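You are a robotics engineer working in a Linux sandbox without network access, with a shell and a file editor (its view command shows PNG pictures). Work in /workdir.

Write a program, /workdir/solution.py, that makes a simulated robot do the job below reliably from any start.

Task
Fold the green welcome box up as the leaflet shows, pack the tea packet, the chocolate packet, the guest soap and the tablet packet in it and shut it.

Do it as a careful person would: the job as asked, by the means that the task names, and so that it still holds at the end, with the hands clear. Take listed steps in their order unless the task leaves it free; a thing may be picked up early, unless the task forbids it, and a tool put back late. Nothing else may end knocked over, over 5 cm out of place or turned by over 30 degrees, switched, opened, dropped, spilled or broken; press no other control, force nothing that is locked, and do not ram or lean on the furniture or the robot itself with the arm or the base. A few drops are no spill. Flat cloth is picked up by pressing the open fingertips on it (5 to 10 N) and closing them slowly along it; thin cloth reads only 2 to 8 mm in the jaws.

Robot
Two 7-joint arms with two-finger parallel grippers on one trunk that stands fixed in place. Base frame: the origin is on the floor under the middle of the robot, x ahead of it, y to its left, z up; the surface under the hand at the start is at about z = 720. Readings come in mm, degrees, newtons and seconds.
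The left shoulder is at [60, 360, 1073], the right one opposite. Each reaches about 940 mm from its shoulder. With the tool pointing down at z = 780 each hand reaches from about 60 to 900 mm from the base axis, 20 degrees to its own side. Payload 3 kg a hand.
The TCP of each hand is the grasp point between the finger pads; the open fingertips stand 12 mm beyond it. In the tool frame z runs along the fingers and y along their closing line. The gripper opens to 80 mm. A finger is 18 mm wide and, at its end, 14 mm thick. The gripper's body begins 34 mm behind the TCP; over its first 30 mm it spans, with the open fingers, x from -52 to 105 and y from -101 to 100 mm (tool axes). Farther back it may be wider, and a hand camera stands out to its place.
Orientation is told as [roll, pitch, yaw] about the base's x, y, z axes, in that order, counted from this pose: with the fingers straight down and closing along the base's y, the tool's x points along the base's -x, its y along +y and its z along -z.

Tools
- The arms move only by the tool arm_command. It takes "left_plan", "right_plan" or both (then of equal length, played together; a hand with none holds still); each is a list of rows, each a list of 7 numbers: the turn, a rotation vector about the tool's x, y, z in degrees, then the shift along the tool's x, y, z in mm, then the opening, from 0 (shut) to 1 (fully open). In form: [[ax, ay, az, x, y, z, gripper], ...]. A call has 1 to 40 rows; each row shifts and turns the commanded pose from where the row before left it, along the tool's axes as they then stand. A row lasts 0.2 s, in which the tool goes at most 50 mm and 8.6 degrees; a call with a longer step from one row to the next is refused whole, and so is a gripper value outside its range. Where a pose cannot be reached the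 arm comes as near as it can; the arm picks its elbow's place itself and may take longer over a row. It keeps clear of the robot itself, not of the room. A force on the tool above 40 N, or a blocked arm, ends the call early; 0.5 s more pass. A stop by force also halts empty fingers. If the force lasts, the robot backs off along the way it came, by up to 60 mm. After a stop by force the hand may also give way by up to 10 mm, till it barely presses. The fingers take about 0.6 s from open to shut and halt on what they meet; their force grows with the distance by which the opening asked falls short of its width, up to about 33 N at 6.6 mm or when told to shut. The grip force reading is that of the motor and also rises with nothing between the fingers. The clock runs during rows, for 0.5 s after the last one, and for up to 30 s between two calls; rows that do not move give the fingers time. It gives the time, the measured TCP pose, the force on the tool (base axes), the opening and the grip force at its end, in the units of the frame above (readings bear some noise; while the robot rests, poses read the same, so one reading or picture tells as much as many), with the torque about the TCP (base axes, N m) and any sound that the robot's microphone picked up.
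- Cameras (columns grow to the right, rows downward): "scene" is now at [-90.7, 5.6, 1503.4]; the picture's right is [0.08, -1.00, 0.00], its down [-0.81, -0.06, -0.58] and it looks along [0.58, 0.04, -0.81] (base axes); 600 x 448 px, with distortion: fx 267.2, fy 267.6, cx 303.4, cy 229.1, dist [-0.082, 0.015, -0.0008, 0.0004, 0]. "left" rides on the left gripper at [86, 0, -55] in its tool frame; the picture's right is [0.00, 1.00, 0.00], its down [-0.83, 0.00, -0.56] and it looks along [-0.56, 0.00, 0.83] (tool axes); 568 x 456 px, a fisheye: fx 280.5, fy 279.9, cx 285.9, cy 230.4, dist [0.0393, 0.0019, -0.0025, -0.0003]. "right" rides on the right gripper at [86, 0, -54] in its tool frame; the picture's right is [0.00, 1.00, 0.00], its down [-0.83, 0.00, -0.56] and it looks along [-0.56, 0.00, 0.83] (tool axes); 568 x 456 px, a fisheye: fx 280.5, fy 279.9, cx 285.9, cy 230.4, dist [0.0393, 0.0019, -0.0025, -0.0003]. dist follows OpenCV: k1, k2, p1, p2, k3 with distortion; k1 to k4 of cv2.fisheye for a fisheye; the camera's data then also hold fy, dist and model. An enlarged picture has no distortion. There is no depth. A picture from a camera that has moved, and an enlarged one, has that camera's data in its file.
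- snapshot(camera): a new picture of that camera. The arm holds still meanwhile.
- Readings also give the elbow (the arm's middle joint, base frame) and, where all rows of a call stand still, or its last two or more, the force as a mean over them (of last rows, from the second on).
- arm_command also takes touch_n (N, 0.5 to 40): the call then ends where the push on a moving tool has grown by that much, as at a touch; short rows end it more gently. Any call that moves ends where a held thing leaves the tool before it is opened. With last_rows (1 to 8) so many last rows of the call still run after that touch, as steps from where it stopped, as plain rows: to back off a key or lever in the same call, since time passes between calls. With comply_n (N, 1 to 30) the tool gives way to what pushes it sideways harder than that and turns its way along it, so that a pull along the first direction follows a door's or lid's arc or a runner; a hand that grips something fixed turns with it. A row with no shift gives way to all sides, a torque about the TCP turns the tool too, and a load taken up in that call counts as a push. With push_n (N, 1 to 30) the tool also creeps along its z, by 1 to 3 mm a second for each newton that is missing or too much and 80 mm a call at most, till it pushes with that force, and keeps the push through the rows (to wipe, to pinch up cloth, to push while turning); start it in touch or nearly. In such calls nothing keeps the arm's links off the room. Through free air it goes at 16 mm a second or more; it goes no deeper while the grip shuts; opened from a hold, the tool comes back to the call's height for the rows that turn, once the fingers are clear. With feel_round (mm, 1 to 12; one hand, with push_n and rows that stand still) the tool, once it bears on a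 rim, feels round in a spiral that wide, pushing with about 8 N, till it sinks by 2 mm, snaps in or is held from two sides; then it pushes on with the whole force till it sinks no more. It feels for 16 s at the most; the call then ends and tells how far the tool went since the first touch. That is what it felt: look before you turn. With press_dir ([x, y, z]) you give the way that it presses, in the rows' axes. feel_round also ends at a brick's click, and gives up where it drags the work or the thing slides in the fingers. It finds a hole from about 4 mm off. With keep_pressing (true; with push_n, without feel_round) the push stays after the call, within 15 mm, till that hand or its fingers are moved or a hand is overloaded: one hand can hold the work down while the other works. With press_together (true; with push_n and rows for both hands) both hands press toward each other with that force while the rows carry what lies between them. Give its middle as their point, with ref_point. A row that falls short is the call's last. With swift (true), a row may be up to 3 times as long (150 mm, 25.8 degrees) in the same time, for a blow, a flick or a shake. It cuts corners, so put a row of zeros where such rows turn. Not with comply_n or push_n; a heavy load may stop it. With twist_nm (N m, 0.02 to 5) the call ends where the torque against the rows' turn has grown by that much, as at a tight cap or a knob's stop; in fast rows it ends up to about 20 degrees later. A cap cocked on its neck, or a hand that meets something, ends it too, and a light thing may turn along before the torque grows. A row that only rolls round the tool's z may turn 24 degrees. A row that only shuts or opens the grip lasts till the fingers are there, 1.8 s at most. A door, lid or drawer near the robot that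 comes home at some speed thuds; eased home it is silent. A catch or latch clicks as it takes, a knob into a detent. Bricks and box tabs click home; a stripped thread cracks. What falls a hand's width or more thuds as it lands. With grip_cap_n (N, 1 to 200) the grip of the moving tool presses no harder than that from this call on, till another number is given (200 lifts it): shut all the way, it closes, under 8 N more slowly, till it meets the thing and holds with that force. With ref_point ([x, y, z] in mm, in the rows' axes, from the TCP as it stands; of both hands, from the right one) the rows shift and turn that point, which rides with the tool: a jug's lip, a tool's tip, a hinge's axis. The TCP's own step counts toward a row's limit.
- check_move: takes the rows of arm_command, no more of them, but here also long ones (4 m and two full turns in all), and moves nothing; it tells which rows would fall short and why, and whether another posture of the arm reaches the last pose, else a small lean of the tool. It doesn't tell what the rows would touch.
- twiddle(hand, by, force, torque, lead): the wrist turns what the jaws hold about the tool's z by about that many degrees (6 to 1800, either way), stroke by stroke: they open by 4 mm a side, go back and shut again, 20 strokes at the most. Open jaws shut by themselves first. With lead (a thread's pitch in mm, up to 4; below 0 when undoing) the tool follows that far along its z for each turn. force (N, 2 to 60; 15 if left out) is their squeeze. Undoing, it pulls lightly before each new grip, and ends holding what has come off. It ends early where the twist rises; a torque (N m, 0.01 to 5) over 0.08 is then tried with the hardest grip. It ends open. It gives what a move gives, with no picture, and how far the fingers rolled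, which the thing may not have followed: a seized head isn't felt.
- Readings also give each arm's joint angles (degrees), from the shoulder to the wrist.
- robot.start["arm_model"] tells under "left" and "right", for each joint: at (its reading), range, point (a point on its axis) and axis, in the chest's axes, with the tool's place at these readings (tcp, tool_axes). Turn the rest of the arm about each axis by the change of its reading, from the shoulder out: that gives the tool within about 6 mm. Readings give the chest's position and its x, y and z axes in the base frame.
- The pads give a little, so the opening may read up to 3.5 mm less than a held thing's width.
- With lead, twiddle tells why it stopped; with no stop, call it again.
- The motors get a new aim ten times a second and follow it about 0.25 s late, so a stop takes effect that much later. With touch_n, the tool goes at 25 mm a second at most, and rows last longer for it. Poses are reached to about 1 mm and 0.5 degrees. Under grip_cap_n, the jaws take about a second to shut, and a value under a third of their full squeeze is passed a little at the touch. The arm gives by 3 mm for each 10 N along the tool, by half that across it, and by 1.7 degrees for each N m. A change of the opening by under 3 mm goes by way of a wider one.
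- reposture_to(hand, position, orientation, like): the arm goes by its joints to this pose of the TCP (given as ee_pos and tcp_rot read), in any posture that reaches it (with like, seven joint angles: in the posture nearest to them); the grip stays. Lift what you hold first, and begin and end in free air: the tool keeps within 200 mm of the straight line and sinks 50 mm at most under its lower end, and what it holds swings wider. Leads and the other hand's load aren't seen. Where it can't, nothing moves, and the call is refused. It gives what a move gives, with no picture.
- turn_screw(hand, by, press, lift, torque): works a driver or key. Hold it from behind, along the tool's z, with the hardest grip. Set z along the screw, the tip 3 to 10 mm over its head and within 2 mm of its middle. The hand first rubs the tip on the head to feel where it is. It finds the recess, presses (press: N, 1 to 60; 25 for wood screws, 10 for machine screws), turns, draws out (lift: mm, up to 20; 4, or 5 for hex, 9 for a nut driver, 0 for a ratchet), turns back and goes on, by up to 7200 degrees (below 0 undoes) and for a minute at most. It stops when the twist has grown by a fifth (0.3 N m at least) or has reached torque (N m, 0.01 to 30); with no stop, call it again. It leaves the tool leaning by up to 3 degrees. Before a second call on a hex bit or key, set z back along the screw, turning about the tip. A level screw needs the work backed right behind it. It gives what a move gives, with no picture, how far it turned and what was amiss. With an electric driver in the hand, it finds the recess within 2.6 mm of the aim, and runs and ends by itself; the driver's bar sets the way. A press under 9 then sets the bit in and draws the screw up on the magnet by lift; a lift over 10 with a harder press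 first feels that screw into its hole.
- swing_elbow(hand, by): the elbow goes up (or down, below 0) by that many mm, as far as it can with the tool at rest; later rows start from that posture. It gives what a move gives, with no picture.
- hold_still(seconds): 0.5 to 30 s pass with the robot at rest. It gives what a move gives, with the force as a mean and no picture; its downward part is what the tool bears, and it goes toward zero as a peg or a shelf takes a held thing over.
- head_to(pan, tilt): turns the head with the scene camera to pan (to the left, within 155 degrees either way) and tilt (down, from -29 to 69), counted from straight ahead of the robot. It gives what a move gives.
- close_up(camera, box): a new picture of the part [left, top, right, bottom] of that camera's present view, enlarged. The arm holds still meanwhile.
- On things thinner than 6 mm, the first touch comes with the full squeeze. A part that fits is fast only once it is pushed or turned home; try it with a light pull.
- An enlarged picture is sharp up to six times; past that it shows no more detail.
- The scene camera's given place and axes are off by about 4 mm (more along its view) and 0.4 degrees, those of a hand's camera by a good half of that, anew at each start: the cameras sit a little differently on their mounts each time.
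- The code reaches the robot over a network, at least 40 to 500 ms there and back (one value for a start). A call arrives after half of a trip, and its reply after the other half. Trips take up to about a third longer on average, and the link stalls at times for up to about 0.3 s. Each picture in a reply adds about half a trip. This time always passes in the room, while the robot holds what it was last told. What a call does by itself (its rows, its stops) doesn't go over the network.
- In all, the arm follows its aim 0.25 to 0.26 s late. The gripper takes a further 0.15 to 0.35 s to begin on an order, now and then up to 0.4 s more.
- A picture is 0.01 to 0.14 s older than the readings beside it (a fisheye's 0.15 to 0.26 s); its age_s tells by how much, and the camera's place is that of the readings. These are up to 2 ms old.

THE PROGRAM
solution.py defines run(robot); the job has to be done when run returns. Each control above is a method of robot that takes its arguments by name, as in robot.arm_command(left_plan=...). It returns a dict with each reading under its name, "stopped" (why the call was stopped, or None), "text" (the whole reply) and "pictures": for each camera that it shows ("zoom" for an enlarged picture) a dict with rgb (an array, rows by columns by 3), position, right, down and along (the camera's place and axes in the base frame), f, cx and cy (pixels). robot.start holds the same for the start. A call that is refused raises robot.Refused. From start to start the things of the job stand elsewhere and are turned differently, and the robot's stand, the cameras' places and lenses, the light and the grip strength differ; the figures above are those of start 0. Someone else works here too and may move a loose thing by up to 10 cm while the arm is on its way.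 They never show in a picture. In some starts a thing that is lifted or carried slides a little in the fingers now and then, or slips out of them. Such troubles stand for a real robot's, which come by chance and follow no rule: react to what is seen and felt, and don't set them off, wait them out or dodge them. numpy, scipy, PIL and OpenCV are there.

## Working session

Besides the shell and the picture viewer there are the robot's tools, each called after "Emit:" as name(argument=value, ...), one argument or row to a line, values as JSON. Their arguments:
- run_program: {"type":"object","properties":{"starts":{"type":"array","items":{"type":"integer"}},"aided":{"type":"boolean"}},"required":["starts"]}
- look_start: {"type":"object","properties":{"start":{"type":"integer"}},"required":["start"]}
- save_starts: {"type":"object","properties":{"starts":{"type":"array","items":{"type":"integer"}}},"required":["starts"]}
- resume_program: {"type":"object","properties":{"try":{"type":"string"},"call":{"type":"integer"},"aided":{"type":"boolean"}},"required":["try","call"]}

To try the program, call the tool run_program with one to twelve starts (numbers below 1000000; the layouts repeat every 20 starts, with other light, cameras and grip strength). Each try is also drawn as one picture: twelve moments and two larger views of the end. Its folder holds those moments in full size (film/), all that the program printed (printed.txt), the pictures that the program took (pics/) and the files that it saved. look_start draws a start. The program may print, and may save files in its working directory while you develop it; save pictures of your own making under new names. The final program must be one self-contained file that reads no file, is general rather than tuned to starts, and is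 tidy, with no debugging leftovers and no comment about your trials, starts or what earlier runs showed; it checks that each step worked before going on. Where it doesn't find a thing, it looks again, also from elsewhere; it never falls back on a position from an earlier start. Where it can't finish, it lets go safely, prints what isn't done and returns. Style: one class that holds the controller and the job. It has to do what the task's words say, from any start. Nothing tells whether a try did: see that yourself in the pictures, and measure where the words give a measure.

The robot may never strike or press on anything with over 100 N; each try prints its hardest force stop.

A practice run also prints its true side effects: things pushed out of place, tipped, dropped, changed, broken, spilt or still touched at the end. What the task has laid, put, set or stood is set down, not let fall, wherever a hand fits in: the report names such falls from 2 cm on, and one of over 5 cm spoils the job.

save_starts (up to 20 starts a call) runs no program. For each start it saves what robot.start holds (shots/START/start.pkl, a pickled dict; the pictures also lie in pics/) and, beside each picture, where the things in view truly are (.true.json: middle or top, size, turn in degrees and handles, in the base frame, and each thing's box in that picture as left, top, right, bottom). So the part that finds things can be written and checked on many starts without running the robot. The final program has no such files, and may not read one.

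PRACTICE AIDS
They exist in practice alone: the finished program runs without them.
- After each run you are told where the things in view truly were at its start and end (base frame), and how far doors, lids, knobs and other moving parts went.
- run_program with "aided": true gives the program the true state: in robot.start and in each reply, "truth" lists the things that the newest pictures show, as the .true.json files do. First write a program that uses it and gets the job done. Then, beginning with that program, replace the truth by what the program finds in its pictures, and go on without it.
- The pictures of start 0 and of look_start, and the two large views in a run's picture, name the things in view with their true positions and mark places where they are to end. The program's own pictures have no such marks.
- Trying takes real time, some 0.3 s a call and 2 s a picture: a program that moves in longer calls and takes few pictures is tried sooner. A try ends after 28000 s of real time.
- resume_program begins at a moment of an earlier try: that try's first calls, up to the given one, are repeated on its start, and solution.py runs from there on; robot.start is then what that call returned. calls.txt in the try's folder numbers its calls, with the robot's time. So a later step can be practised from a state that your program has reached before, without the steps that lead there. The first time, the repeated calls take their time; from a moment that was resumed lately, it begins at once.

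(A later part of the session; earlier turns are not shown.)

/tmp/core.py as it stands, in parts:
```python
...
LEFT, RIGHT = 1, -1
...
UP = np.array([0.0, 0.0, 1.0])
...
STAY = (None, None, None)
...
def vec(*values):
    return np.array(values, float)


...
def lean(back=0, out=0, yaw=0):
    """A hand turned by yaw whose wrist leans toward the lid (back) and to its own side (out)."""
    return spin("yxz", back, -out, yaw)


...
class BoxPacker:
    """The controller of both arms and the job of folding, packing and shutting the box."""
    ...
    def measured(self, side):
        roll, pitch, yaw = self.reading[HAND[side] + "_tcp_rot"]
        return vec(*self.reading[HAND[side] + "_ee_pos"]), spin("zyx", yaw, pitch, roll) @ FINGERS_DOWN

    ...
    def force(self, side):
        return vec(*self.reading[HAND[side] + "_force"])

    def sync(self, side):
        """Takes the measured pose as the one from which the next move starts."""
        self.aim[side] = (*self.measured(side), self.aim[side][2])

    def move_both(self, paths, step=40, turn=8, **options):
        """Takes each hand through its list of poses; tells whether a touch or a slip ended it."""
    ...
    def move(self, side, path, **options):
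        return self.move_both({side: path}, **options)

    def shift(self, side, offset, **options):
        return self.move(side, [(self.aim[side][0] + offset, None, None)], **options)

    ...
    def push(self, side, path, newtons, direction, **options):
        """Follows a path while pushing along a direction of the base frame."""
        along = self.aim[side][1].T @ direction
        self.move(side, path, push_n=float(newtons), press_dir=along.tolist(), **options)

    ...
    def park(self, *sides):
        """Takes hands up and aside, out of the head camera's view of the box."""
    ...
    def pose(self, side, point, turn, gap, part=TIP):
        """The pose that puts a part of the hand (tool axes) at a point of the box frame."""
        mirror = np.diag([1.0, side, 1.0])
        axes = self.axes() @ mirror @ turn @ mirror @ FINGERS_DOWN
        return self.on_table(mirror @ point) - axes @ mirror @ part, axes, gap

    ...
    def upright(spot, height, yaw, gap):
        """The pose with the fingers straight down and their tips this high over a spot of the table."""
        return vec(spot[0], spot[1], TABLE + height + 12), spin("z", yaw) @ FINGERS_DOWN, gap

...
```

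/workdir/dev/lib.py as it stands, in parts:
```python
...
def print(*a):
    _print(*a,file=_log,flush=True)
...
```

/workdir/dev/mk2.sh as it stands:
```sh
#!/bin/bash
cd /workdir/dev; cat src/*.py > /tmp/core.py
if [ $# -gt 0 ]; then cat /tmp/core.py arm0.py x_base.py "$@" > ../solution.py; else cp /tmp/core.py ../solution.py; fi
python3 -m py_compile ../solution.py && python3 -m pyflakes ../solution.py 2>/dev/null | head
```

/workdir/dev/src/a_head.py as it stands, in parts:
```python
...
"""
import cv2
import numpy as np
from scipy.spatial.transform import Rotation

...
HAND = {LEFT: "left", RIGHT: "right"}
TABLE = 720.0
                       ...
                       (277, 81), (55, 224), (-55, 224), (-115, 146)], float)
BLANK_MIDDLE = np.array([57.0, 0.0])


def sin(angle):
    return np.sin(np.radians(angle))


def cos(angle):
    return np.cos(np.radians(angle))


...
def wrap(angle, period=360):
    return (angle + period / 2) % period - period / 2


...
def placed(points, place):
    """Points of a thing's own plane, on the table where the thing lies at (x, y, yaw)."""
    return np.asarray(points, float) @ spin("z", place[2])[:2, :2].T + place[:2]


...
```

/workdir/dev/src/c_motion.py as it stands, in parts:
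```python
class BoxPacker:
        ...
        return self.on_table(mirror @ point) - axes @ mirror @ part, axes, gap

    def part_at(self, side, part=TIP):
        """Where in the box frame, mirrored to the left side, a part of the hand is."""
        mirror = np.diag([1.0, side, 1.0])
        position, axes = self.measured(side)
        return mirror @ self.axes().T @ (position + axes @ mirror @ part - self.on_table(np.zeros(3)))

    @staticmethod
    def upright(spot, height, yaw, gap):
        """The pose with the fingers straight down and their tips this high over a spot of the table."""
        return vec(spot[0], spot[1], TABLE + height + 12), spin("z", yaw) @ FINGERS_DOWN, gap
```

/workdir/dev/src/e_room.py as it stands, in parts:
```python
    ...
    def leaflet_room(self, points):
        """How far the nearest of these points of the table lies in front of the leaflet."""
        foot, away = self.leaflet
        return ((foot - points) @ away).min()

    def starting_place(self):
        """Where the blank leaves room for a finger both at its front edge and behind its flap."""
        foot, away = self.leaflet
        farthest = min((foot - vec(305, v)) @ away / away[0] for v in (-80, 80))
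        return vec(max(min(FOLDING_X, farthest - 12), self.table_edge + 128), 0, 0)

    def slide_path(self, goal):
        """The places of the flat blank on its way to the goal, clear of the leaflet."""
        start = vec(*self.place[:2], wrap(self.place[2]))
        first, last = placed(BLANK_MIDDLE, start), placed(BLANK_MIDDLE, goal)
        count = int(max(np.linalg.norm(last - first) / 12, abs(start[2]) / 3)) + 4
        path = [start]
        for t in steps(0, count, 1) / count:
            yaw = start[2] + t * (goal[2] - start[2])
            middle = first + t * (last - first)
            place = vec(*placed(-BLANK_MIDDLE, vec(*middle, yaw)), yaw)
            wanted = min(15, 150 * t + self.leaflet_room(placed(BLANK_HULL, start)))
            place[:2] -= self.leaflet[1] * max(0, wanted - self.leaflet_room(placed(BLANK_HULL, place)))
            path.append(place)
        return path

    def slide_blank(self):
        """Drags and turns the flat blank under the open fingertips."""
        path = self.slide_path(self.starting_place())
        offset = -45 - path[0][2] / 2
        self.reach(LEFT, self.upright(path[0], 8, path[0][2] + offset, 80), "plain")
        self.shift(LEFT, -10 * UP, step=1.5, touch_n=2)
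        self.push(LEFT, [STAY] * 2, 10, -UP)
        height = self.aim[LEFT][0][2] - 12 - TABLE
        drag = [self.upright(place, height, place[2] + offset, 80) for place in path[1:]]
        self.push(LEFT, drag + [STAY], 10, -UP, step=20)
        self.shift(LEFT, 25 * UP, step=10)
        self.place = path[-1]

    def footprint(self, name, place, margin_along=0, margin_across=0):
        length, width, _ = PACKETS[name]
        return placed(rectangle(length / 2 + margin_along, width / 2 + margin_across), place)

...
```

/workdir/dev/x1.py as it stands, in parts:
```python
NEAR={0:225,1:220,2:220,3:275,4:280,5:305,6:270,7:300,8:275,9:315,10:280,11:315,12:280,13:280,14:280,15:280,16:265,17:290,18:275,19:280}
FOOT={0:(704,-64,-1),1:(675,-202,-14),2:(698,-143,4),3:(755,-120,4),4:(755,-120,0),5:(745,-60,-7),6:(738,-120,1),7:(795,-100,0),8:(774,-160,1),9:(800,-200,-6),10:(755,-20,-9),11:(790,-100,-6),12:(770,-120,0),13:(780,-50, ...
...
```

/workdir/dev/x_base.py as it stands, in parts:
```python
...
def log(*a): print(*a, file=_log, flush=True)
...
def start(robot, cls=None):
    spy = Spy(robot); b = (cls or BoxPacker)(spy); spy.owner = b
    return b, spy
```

```bash
cd /workdir/runs; for s in 7 12 18; do echo == $s; grep "slide_blank\|^goal" 079_start$s/log.txt | cut -c1-200; done; echo; cut -c1-170 079_start1/log.txt | tail -24; grep packet 079_start7/log.txt | cut -c1-140
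```

```text
== 7
45 t84.3 slide_blank.reach l[480.2 330.3 980.3] F[1. 0. 0.] g65.4 J[   0.  -14.    4.  149.    1.   45. -131.]   B(641,92,182,t0)
46 t87.4 slide_blank.reach l[-0.5  1.6  7.9] F[-0. -0.  0.] g78.2 J[  16.   46.    9.  103.  -13.   31. -101.]   B(641,92,182,t0)
47 t89.4 slide_blank.shift l[-0.3  1.2  3.5] F[-0. -0.  0.] g78.2 STOP 5 (left hand): F touch; the commanded pose now lies on   B(641,92,182,t0)
48 t90.7 slide_blank.push l[-0.7  1.3  3.2] F[-3.  1.  9.] g79.0   B(641,92,182,t0)
49 t99.7 slide_blank.push l[119.7   3.3   3.1] F[3. 1. 8.] g78.7   B(589,86,199,t0)
50 t105.4 slide_blank.push l[178.3  85.9   3.3] F[-0.  3. 10.] g78.6   B(543,59,215,t0)
51 t107.0 slide_blank.shift l[179.2  86.9  24. ] F[-0.  0.  0.] g78.6   B(543,59,215,t0)
goal [465.   0.   0.]
== 12
36 t58.8 slide_blank.reach l[480.1 329.9 980.4] F[-0.  0. -0.] g65.6 J[  9. -14.  -5. 149.  -2.  45. -84.]   B(517,94,-89,t0)
37 t61.3 slide_blank.reach l[ 3.6 -3.4  7. ] F[-0.  1.  1.] g79.9 J[ 25.  34.   5. 128.  -9.  18. -53.]   B(517,94,-89,t0)
38 t63.2 slide_blank.shift l[ 1.1 -0.9  3.4] F[1. 1. 0.] g79.9 STOP 5 (left hand): F touch; the commanded pose now lies on   B(517,94,-89,t0)
39 t64.3 slide_blank.push l[ 1.1 -0.9  3.3] F[-4.  0. 12.] g79.9   B(517,94,-89,t0)
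40 t71.4 slide_blank.push l[ 81.9 -65.6   3.2] F[-2.  0.  2.] g79.9 STOP 32 (left hand): F passed its limit at 40 N (the reading  B(491,62,-77,t0)
== 18
45 t71.5 slide_blank.reach l[479.7 329.8 980.1] F[0. 1. 1.] g66.1 J[   9.  -14.   -5.  149.   -2.   45. -100.]   B(479,52,239,t0)
46 t74.1 slide_blank.reach l[-2.   0.8  7.7] F[0. 1. 0.] g77.9 J[ 28.  34.   6. 129. -12.  17. -61.]   B(479,52,239,t0)
47 t75.8 slide_blank.shift l[-1.3  1.   3.4] F[ 0. -0. -0.] g78.0 STOP 5 (left hand): F touch; the commanded pose now lies on   B(479,51,239,t0)
48 t76.8 slide_blank.push l[-1.3  1.3  3.2] F[-1.  3. 13.] g77.4   B(480,51,238,t0)
49 t82.2 slide_blank.push l[ 16.9 -27.4   3.3] F[-2. -0.  3.] g79.8 STOP 24 (left hand): F passed its limit at 40 N (the reading  B(471,49,243,t0)

15 t22.3 _run_module_as_main._run_code l[183.9 275.5   5.8] F[ 0. -0. -1.] g58.2   B(361,70,-24,t0)
16 t24.6 _run_code.grip l[183.7 275.4   6.3] F[ 0.  0. -1.] g41.5   B(361,70,-24,t0)
  packet {'name': 'chocolate packet', 'centre': [640.0, 248.0, 728.0], 'size': [80.0, 42.0, 17.0], 'yaw': 138.0, 'tilt': 0, 'foot_top_z': [720.0, 737.0], 'k': 16}
  spot [685. 345.   0.]
17 t27.0 _run_module_as_main._run_code l[185.3 383.4  37. ] F[-0. -0. -0.] g41.5   B(361,70,-24,t0)
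18 snapshot left _run_module_as_main._run_code
  packet {'name': 'chocolate packet', 'centre': [685.0, 345.0, 759.0], 'size': [80.0, 42.0, 17.0], 'yaw': 179.0, 'tilt': 0, 'foot_top_z': [751.0, 768.0], 'k': 18}
19 t29.6 _run_module_as_main._run_code l[185.5 384.6   6.3] F[1. 0. 1.] g41.5 STOP 7 (left hand): F touch; the commanded pose now lies on   B(361,70,-24,t0)
20 t30.7 _run_code.grip l[184.6 384.2   6.6] F[-1.  0.  0.] g58.5   B(361,70,-24,t0)
21 t31.9 _run_code.shift l[183.6 384.7 106.6] F[-0.  1. -0.] g58.5   B(361,70,-24,t0)
22 t33.8 _run_code.park l[  6.6 285.3 249.2] F[-1. -0. -0.] g58.5   B(361,70,-24,t0)
23 t37.0 _run_module_as_main._run_code r[ 241.4 -195.9  110.7] F[-0.  0.  0.] g80.2   B(361,70,-24,t0)
24 snapshot right _run_module_as_main._run_code
  packet guest soap [ 503. -205.   59.] [ 503. -205.   59.]
25 t39.0 _run_module_as_main._run_code r[ 243.2 -196.3   24.3] F[-0.  0. -0.] g56.2   B(361,70,-24,t0)
26 t40.5 _run_module_as_main._run_code r[ 241.8 -195.3    7.8] F[ 0.  0. -1.] g56.2   B(361,70,-24,t0)
27 t42.9 _run_code.grip r[ 241.6 -195.3    7.6] F[1. 0. 0.] g39.6   B(361,70,-24,t0)
  packet {'name': 'guest soap', 'centre': [503.0, -205.0, 729.0], 'size': [62.0, 40.0, 19.0], 'yaw': 59.0, 'tilt': 0, 'foot_top_z': [720.0, 739.0], 'k': 27}
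  spot [ 430. -345.    0.]
28 t46.4 _run_module_as_main._run_code r[ 231.9 -353.2   39.4] F[-0.  0.  0.] g17.4 STOP 11 (right hand): the held thing left the tool; the comm  B(361,70,-24,t0)
29 snapshot right _run_module_as_main._run_code
  packet {'name': 'guest soap', 'centre': [446.0, -318.0, 729.0], 'size': [62.0, 40.0, 19.0], 'yaw': 12.0, 'tilt': 0, 'foot_top_z': [720.0, 739.0], 'k': 29}
30 t48.5 _run_module_as_main._run_code r[ 231.7 -352.2   19.4] F[ 1. -0.  1.] g0.1 STOP 6 (right hand): F passed its limit at 40 N (the reading  B(361,70,-24,t0)
31 t49.4 _run_code.grip r[ 231.5 -352.4   19.5] F[ 0. -1.  0.] g21.0 STOP 1 (right hand): F passed its limit at 40 N (the reading  B(361,70,-24,t0)
todo ['tea packet', 'tablet packet', 'guest soap'] [465.   0.   0.]
  packet tea packet [540. 380. 142.] [540. 380. 142.]
  packet {'name': 'tea packet', 'centre': [480.0, 383.0, 731.0], 'size': [70.0, 50.0, 22.0], 'yaw': 132.0, 'tilt': 0, 'foot_top_z': [720.0, 
  packet {'name': 'tea packet', 'centre': [480.0, 383.0, 731.0], 'size': [70.0, 50.0, 22.0], 'yaw': 132.0, 'tilt': 0, 'foot_top_z': [720.0, 
  packet tablet packet [ 615. -268. -122.] [ 615. -268. -122.]
  packet {'name': 'tablet packet', 'centre': [615.0, -268.0, 729.0], 'size': [78.0, 34.0, 18.0], 'yaw': -122.0, 'tilt': 0, 'foot_top_z': [72
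  packet {'name': 'tablet packet', 'centre': [614.0, -345.0, 759.0], 'size': [78.0, 34.0, 18.0], 'yaw': -180.0, 'tilt': 0, 'foot_top_z': [75
  packet guest soap [ 526. -193. -166.] [ 526. -193. -166.]
  packet {'name': 'guest soap', 'centre': [526.0, -193.0, 729.0], 'size': [62.0, 40.0, 19.0], 'yaw': -166.0, 'tilt': 0, 'foot_top_z': [720.0
  packet {'name': 'guest soap', 'centre': [525.0, -344.0, 760.0], 'size': [62.0, 40.0, 19.0], 'yaw': 180.0, 'tilt': 0, 'foot_top_z': [750.0,
```

View /workdir/runs/079_start7/film.png

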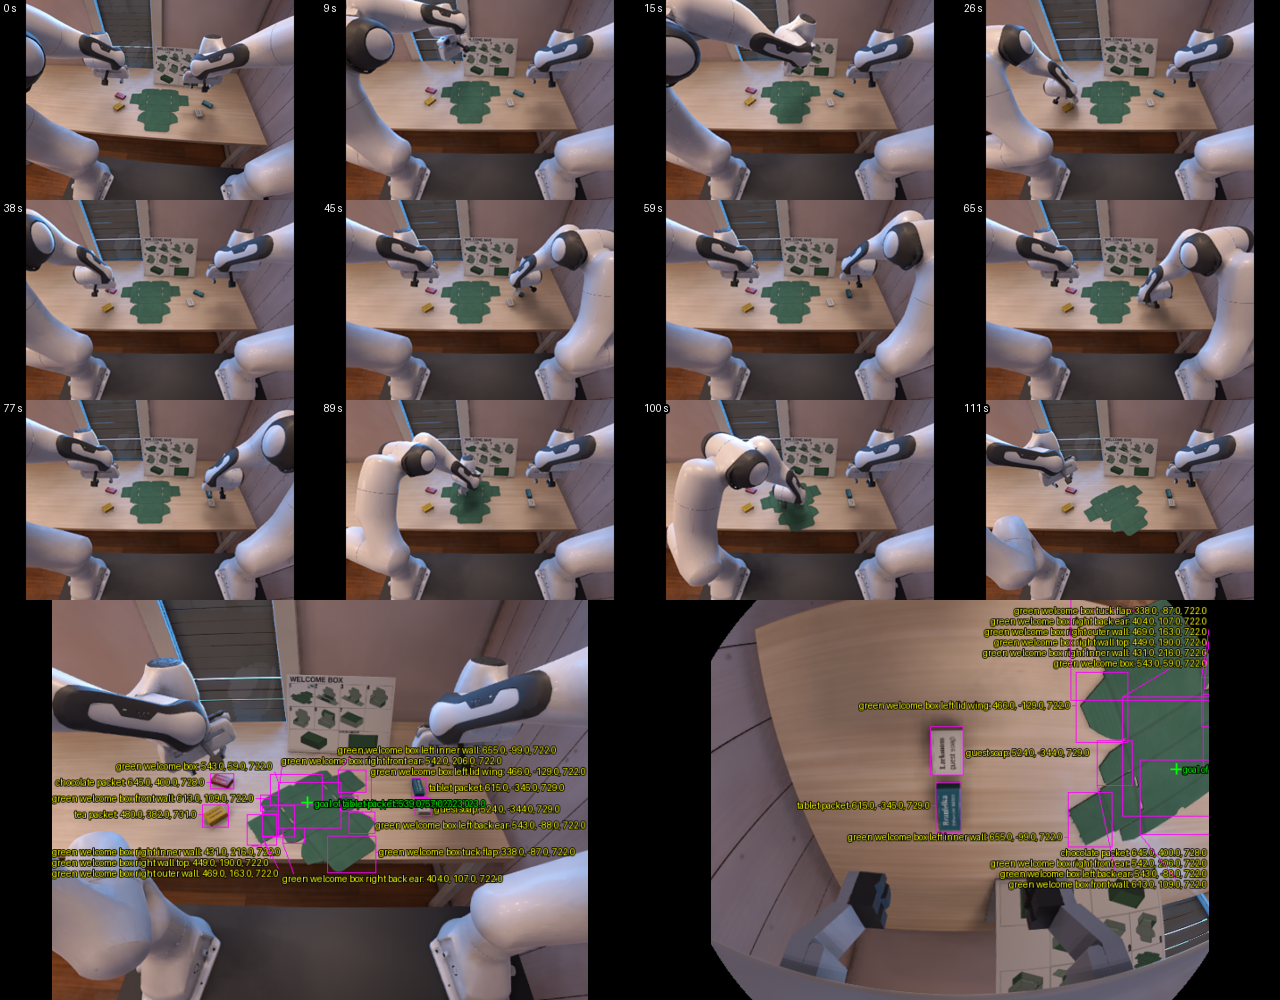

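```bash
cd /workdir/dev; cat > x2.py <<'E'
def run(robot):
    b,spy=start(robot); T=spy.truth
    def box():
        t=T['green welcome box']; b.place=vec(*t['centre'][:2],t['yaw']+90); return b.place.copy()
    box(); b.park(LEFT,RIGHT); spy.snapshot(camera='scene'); sg=-1
    tests=[('open5',5,0,80,0,4),('open10',10,0,80,0,4),('open20',20,0,80,0,4),('open10fast',10,0,80,0,12),('shut10',10,0,0,0,4),('leanx10',10,10,0,0,4),('leany10',10,0,0,10,4),('shut3',3,0,0,0,4),('open3',3,0,80,0,8),('table',8,0,0,0,4)]
    for name,N,back,gap,out,step in tests:
        p0=box(); R=lean(back,out,0); part=(-9*np.sign(back),14*np.sign(out),12); u,v,z=(0,0,3) if name!='table' else (-60,270,0)
        try:
            b.move(LEFT,[b.pose(LEFT,vec(u,v,25),R,gap,part),b.pose(LEFT,vec(u,v,z+4),R,gap,part)]); b.shift(LEFT,-10*UP,step=1,touch_n=1.5)
            b.push(LEFT,[STAY]*3,N,-UP); h0=b.aim[LEFT][0].copy(); F=[]
            for k in range(2):
                b.push(LEFT,[(b.aim[LEFT][0]+vec(0,20*sg,0),None,None)],N,-UP,step=step); F.append(b.force(LEFT))
            log('==',name,'hand',b.aim[LEFT][0]-h0,'box',box()-p0,F)
        except RuntimeError as e: log('==',name,'stop',box()-p0)
        b.sync(LEFT); b.shift(LEFT,20*UP); sg=-sg
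E
./mk2.sh x2.py
```

```text
(no output)
```

Emit:
run_program(
  starts=[8],
  aided=true,
)

```text
start 8: the program ran to its end; ended at 81 s after 57 calls; force stops 2, the hardest at 40 N; side effects: none; picture: runs/080_start8/film.png
truly, at the start (base frame, mm): green welcome box middle [393.0, -62.0, 721.0], turned -67.0 degrees; tea packet middle [507.0, 260.0, 731.0], turned 89.0 degrees; green welcome box inside top [397.0, -60.0, 723.0], turned -67.0 degrees; chocolate packet middle [724.0, 283.0, 728.0], turned -67.0 degrees; guest soap middle [561.0, -303.0, 729.0], turned 106.0 degrees; tablet packet middle [702.0, -162.0, 729.0], turned -157.0 degrees; green welcome box left lid wing middle [507.0, 106.0, 721.0], turned to 0.0 degrees (shut 90.0, open 0.0); green welcome box tuck flap middle [623.0, 38.0, 721.0], turned to -0.0 degrees (shut 90.0, open 0.0); green welcome box lid middle [549.0, 6.0, 721.0], turned to -0.0 degrees (shut 90.0, open 0.0); green welcome box left back ear middle [423.0, 82.0, 721.0], turned to 0.0 degrees (shut 90.0, open 0.0); green welcome box right back ear middle [518.0, -138.0, 721.0], turned to 0.0 degrees (shut 90.0, open 0.0); green welcome box right inner wall middle [469.0, -239.0, 721.0], turned to 0.0 degrees (shut 90.0, open 0.0); green welcome box right lid wing middle [593.0, -93.0, 721.0], turned to 0.0 degrees (shut 90.0, open 0.0); green welcome box right wall top middle [457.0, -209.0, 721.0], turned to 0.0 degrees (shut 90.0, open 0.0); welcome box leaflet middle [870.0, -160.0, 853.0], turned -89.0 degrees; green welcome box right outer wall middle [444.0, -179.0, 721.0], turned to -0.0 degrees (shut 90.0, open 0.0)
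truly, at the end (base frame, mm): green welcome box middle [402.0, -48.0, 721.0], turned -68.0 degrees; tea packet middle [507.0, 260.0, 731.0], turned 89.0 degrees; green welcome box inside top [406.0, -47.0, 723.0], turned -68.0 degrees; chocolate packet middle [724.0, 283.0, 728.0], turned -67.0 degrees; guest soap middle [561.0, -303.0, 729.0], turned 106.0 degrees; tablet packet middle [702.0, -162.0, 729.0], turned -157.0 degrees; green welcome box left inner wall middle [331.0, 132.0, 721.0], turned to 0.0 degrees (shut 90.0, open 0.0); green welcome box left wall top middle [343.0, 102.0, 721.0], turned to -0.0 degrees (shut 90.0, open 0.0); green welcome box left outer wall middle [355.0, 71.0, 721.0], turned to -0.0 degrees (shut 90.0, open 0.0); green welcome box left front ear middle [280.0, 32.0, 722.0], turned to 0.0 degrees (shut 90.0, open 0.0); green welcome box left back ear middle [437.0, 94.0, 722.0], turned to 0.1 degrees (shut 90.0, open 0.0); green welcome box right inner wall middle [473.0, -228.0, 722.0], turned to -0.0 degrees (shut 90.0, open 0.0); green welcome box right wall top middle [461.0, -198.0, 722.0], turned to 0.0 degrees (shut 90.0, open 0.0); green welcome box left lid wing middle [522.0, 116.0, 722.0], turned to 0.1 degrees (shut 90.0, open 0.0); green welcome box right outer wall middle [449.0, -167.0, 722.0], turned to 0.0 degrees (shut 90.0, open 0.0); green welcome box front wall middle [322.0, -80.0, 722.0], turned to 0.2 degrees (shut 90.0, open 0.0)
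truly, parts that move: green welcome box left lid wing turns from 90 (shut) to 0 (open) degrees: 0 at the start, 0 to 0.1 on the way, 0.1 at the end; green welcome box tuck flap turns from 90 (shut) to 0 (open) degrees: -0 at the start, -0 to -0 on the way, -0 at the end; green welcome box lid turns from 90 (shut) to 0 (open) degrees: -0 at the start, -0 to 0.1 on the way, -0 at the end; green welcome box left back ear turns from 90 (shut) to 0 (open) degrees: 0 at the start, 0 to 0.1 on the way, 0.1 at the end; green welcome box right back ear turns from 90 (shut) to 0 (open) degrees: 0 at the start, 0 to 0 on the way, 0 at the end; green welcome box right inner wall turns from 90 (shut) to 0 (open) degrees: 0 at the start, 0 to 0 on the way, -0 at the end; green welcome box right lid wing turns from 90 (shut) to 0 (open) degrees: 0 at the start, 0 to 0 on the way, 0 at the end; green welcome box right wall top turns from 90 (shut) to 0 (open) degrees: 0 at the start, 0 to 0 on the way, 0 at the end
```

```bash
cd /workdir/runs; grep "==" 080*/log.txt
```

```text
== open5 hand [ -0.3 -40.    0. ] box [ -1. -13.   1.] [array([1. , 1.8, 3.5]), array([0. , 1.1, 5.1])]
== open10 hand [-0.9 38.6  0. ] box [ 3. 15. -1.] [array([-2. , -3.7, 11.5]), array([-2.4, -2. , 12.5])]
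== open20 stop [0. 0. 0.]
== open10fast hand [ 0.2 38.3  0.3] box [ 3. 13.  0.] [array([-1. , -2.5,  5.6]), array([-2.5, -3.2,  9.1])]
== shut10 stop [  0. -11.   0.]
== leanx10 hand [ 0.3 38.3  0. ] box [ 3. 27. -1.] [array([-2.3, -2.8, 10.4]), array([-1.3, -3.7,  9.8])]
== leany10 hand [  0.2 -38.7   0.1] box [  0. -25.   2.] [array([-0.8,  3.1,  8.5]), array([-1.3,  5. ,  9.7])]
== shut3 hand [ 0.1 40.5  0. ] box [ 2. 18. -2.] [array([-0.7, -0.7,  2.6]), array([-0.1, -0.8,  3. ])]
== open3 hand [ -0.3 -39.5   0. ] box [ -1. -10.   1.] [array([0.9, 2. , 3. ]), array([0.5, 0.4, 1.8])]
== table hand [ -0.6  39.5 -22.4] box [0. 0. 0.] [array([0.5, 0.3, 0.3]), array([-0.2,  0.6, -0.6])]
```

```bash
cd /workdir/dev/src && python3 - <<'E'
s=open('a_head.py').read()
s=s.replace('''BLANK_MIDDLE = np.array([57.0, 0.0])
''','''BLANK_MIDDLE = np.array([56.0, 0.0])
FRICTION_RADIUS = 140.0

# Where a fingertip can push the flat blank: a point of its edge and the edge's inward normals.
PUSH_POINTS = [(np.array([u, v * side]), np.array(normals) * (1, side)) for side in HAND for u, v, normals in (
    (56.5, 145.5, [(-1, 0), (0, -1)]), (-56.5, 145.5, [(1, 0), (0, -1)]), (-114.9, 85, [(1, 0)]),
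    (180, 135, [(0, -1)]), (245, 81, [(0, -1)]), (277.4, 45, [(-1, 0)]))]
''').replace("from scipy.spatial","from scipy.optimize import nnls\nfrom scipy.spatial").replace('import cv2\n','from itertools import permutations\n\nimport cv2\n')
open('a_head.py','w').write(s)
s=open('e_room.py').read()
a=s.index('    def slide_blank'); b=s.index('    def footprint')
s=s[:a]+'''    @staticmethod
    def finger_beside(push_point, place, clearance):
        """The spot of the shut fingertips beside a push point of a blank that lies at this place."""
        point, normals = push_point
        in_room = placed(normals, vec(0, 0, place[2]))
        return placed(point, place) - (np.abs(in_room) @ (9, 14) + clearance) @ in_room

    def pushable(self, pair, path):
        """How many steps of a path the left and the right fingertips can drive from two push points."""
        wrenches = []
        for point, normals in pair:
            arm = (point - BLANK_MIDDLE) / FRICTION_RADIUS
            for x, y in np.vstack([placed(normals, vec(0, 0, slant)) for slant in (-11, 11)]):
                wrenches.append((x, y, arm[0] * y - arm[1] * x))
        for count, (now, then) in enumerate(zip(path, path[1:])):
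            slide = placed(placed(BLANK_MIDDLE, then) - placed(BLANK_MIDDLE, now), vec(0, 0, -now[2]))
            twist = vec(*slide, FRICTION_RADIUS * np.radians(then[2] - now[2]))
            if nnls(np.transpose(wrenches), twist)[1] > 0.1 * np.linalg.norm(twist):
                return count
            for place in (now, then):
                left, right = spots = np.array([self.finger_beside(point, place, 0) for point in pair])
                if (left[1] - right[1] < 130 or np.linalg.norm(left - right) < 270 or left[1] < -20 or right[1] > 60
                        or spots[:, 0].min() < max(240, self.table_edge + 8) or self.leaflet_room(spots) < 40):
                    return count
        return len(path) - 1

    def best_stroke(self):
        """The push points and the path that bring the blank nearest to its starting place."""
        goal = self.starting_place()
        yaw = wrap(self.place[2])
        middle, wanted = placed(BLANK_MIDDLE, self.place), placed(BLANK_MIDDLE, goal)
        strokes = []
        for end in (goal, vec(*placed(-BLANK_MIDDLE, vec(*middle, 0)), 0),
                    vec(*placed(-BLANK_MIDDLE, vec(*wanted, yaw)), yaw)):
            path = self.slide_path(end)
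            for pair in permutations(PUSH_POINTS, 2):
                part = path[:self.pushable(pair, path) + 1]
                left_over = np.hypot(np.linalg.norm(placed(BLANK_MIDDLE, part[-1]) - wanted),
                                     FRICTION_RADIUS * np.radians(part[-1][2]))
                strokes.append((left_over - 2 * sum(len(normals) for _, normals in pair) * (len(part) > 1), pair, part))
        return min(strokes, key=lambda stroke: stroke[0])[1:]

    def slide_blank(self):
        """Pushes the flat blank by its edges, with the shut fingertips just over the table."""
        pair, path = self.best_stroke()
        if len(path) < 2:
            raise RuntimeError("no way to push the blank")
        points = dict(zip((LEFT, RIGHT), pair))
        heights = {}

        def beside(side, place, clearance, height):
            return self.upright(self.finger_beside(points[side], place, clearance), height, 0, 0)

        self.move_both({side: [beside(side, path[0], 5, 160), beside(side, path[0], 5, 10), STAY] for side in HAND})
        for side in HAND:
            self.sync(side)
            self.move(side, [beside(side, path[0], 5, 5)])
            self.shift(side, -9 * UP, step=0.8, touch_n=1.5)
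            heights[side] = self.measured(side)[0][2] - 12 - TABLE + 0.4
        if max(heights.values()) < 2.5:
            for first in range(0, len(path), 10):
                self.move_both({side: [beside(side, place, 1, heights[side]) for place in path[first:first + 10]]
                                for side in HAND}, step=14)
                for side in HAND:
                    self.sync(side)
            self.place = path[-1]
        self.move_both({side: [beside(side, self.place, 4, 3), beside(side, self.place, 4, 60)] for side in HAND})

'''+s[b:]
s=s.replace("abs(start[2]) / 3)) + 4","abs(goal[2] - start[2]) / 3)) + 3")
open('e_room.py','w').write(s)
E
cd ..; cat > t16.py <<'E'
import glob,pickle,json,time
exec(''.join(open(f).read() for f in sorted(glob.glob('/workdir/dev/src/*.py'))))
exec(open('/workdir/dev/x1.py').read().split('def proj')[0])
np.set_printoptions(precision=0,suppress=True,linewidth=200)
for n in range(20):
    class R: start=pickle.load(open(f'/workdir/shots/{n}/start.pkl','rb'))
    b=BoxPacker(R); t=[x for x in json.load(open(f'/workdir/shots/{n}/pics/000_scene.true.json'))['things'] if x['name']=='green welcome box'][0]
    b.place=vec(*t['centre'][:2],t['yaw']+90); b.table_edge=NEAR[n]; f=FOOT[n]; b.leaflet=(vec(*f[:2]),vec(cos(f[2]),sin(f[2])))
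    g=b.starting_place(); out=[]; t0=time.time(); p0=b.place
    for k in range(6):
        if abs(b.place[0]-g[0])<4 and abs(b.place[1])<20 and abs(wrap(b.place[2]))<3: break
        pair,path=b.best_stroke(); b.place=path[-1]; out.append('%s%s>%s'%(pair[0][0],pair[1][0],b.place))
    print(n,p0,g[0].round(),*out,'%.1fs'%(time.time()-t0))
E
python3 t16.py
```

```text
0 [365.  25.   1.] 387.0 [ 56. 146.][  56. -146.]>[387.   0.   0.] 0.2s
1 [361.  70. -24.] 388.0 [ 56. 146.][  56. -146.]>[388.   0.   0.] 0.2s
2 [381.  96. -16.] 365.0 [ 56. 146.][  56. -146.]>[365.   0.   0.] 0.2s
3 [447.  24.  84.] 424.0 [ 56. 146.][ -56. -146.]>[424.   0.   0.] 0.2s
4 [476. -33.  -2.] 438.0 [ 56. 146.][  56. -146.]>[438.   0.   0.] 0.1s
5 [442.  71.  15.] 433.0 [ 56. 146.][  56. -146.]>[433.   0.   0.] 0.2s
6 [438.  25.  -7.] 418.0 [ 56. 146.][  56. -146.]>[418.   0.   0.] 0.1s
7 [641.  92. 182.] 465.0 [ -56. -146.][277.  45.]>[502.  67. -49.] [ 56. 146.][  56. -146.]>[465.   0.   0.] 0.5s
8 [393. -62.  23.] 453.0 [ 56. 146.][  56. -146.]>[453.   0.   0.] 0.2s
9 [434. -92.   4.] 465.0 [ 56. 146.][  56. -146.]>[465.   0.   0.] 0.2s
10 [415. 107.  15.] 428.0 [ 56. 146.][  56. -146.]>[428.   0.   0.] 0.2s
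11 [443.  59.  21.] 465.0 [ 56. 146.][  56. -146.]>[465.   0.   0.] 0.2s
12 [517.  94. -89.] 453.0 [-56. 146.][  56. -146.]>[453.   0.   0.] 0.3s
13 [448. -17.  23.] 462.0 [ 56. 146.][  56. -146.]>[462.   0.   0.] 0.2s
14 [552.  18. 234.] 465.0 [-115.   85.][277.  45.]>[466.  11. -14.] [ 56. 146.][  56. -146.]>[465.   0.   0.] 0.4s
15 [410.  65. -26.] 436.0 [ 56. 146.][  56. -146.]>[436.   0.   0.] 0.2s
16 [407. 154. -28.] 445.0 [ 56. 146.][  56. -146.]>[445.   0.   0.] 0.2s
17 [399. -21. -35.] 448.0 [ 56. 146.][  56. -146.]>[448.   0.   0.] 0.3s
18 [479.  52. 239.] 443.0 [-115.   85.][277.  45.]>[396.  18. -14.] [ 56. 146.][  56. -146.]>[443.   0.   0.] 0.3s
19 [388. -46. -24.] 458.0 [ 56. 146.][  56. -146.]>[458.   0.   0.] 0.1s
```

```bash
cd /workdir; ls; ls dev dev/src; wc -l dev/src/*; cat dev/mk2.sh
```

```text
__pycache__
all.png
dev
pics
runs
shots
solution.py
start0
dev:
arm0.py
cat.py
common.py
e1.py
e10.py
e11.py
e12.py
e13.py
e14.py
e15.py
e16.py
e17.py
e18.py
e19.py
e2.py
e20.py
e21.py
e22.py
e23.py
e24.py
e25.py
e26.py
e27.py
e28.py
e29.py
e3.py
e30.py
e31.py
e32.py
e33.py
e34.py
e35.py
e36.py
e37.py
e38.py
e39.py
e4.py
e40.py
e41.py
e42.py
e43.py
e44.py
e45.py
e46.py
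e47.py
e5.py
e6.py
e7.py
e8.py
e9.py
geo.py
geom.py
kin.py
last.sh
lib.py
map.py
mk.sh
mk2.sh
ov.py
poses.npy
rect.npy
rect.py
sheet.py
src
steps.py
t1.py
t10.py
t11.py
t12.py
t13.py
t14.py
t15.py
t16.py
t2.py
t3.py
t4.py
t5.py
t6.py
t7.py
t8.py
t9.py
x1.py
x2.py
x_base.py

dev/src:
a_head.py
c_motion.py
e_room.py
  120 dev/src/a_head.py
  193 dev/src/c_motion.py
  120 dev/src/e_room.py
  433 total
#!/bin/bash
cd /workdir/dev; cat src/*.py > /tmp/core.py
if [ $# -gt 0 ]; then cat /tmp/core.py arm0.py x_base.py "$@" > ../solution.py; else cp /tmp/core.py ../solution.py; fi
python3 -m py_compile ../solution.py && python3 -m pyflakes ../solution.py 2>/dev/null | head
```

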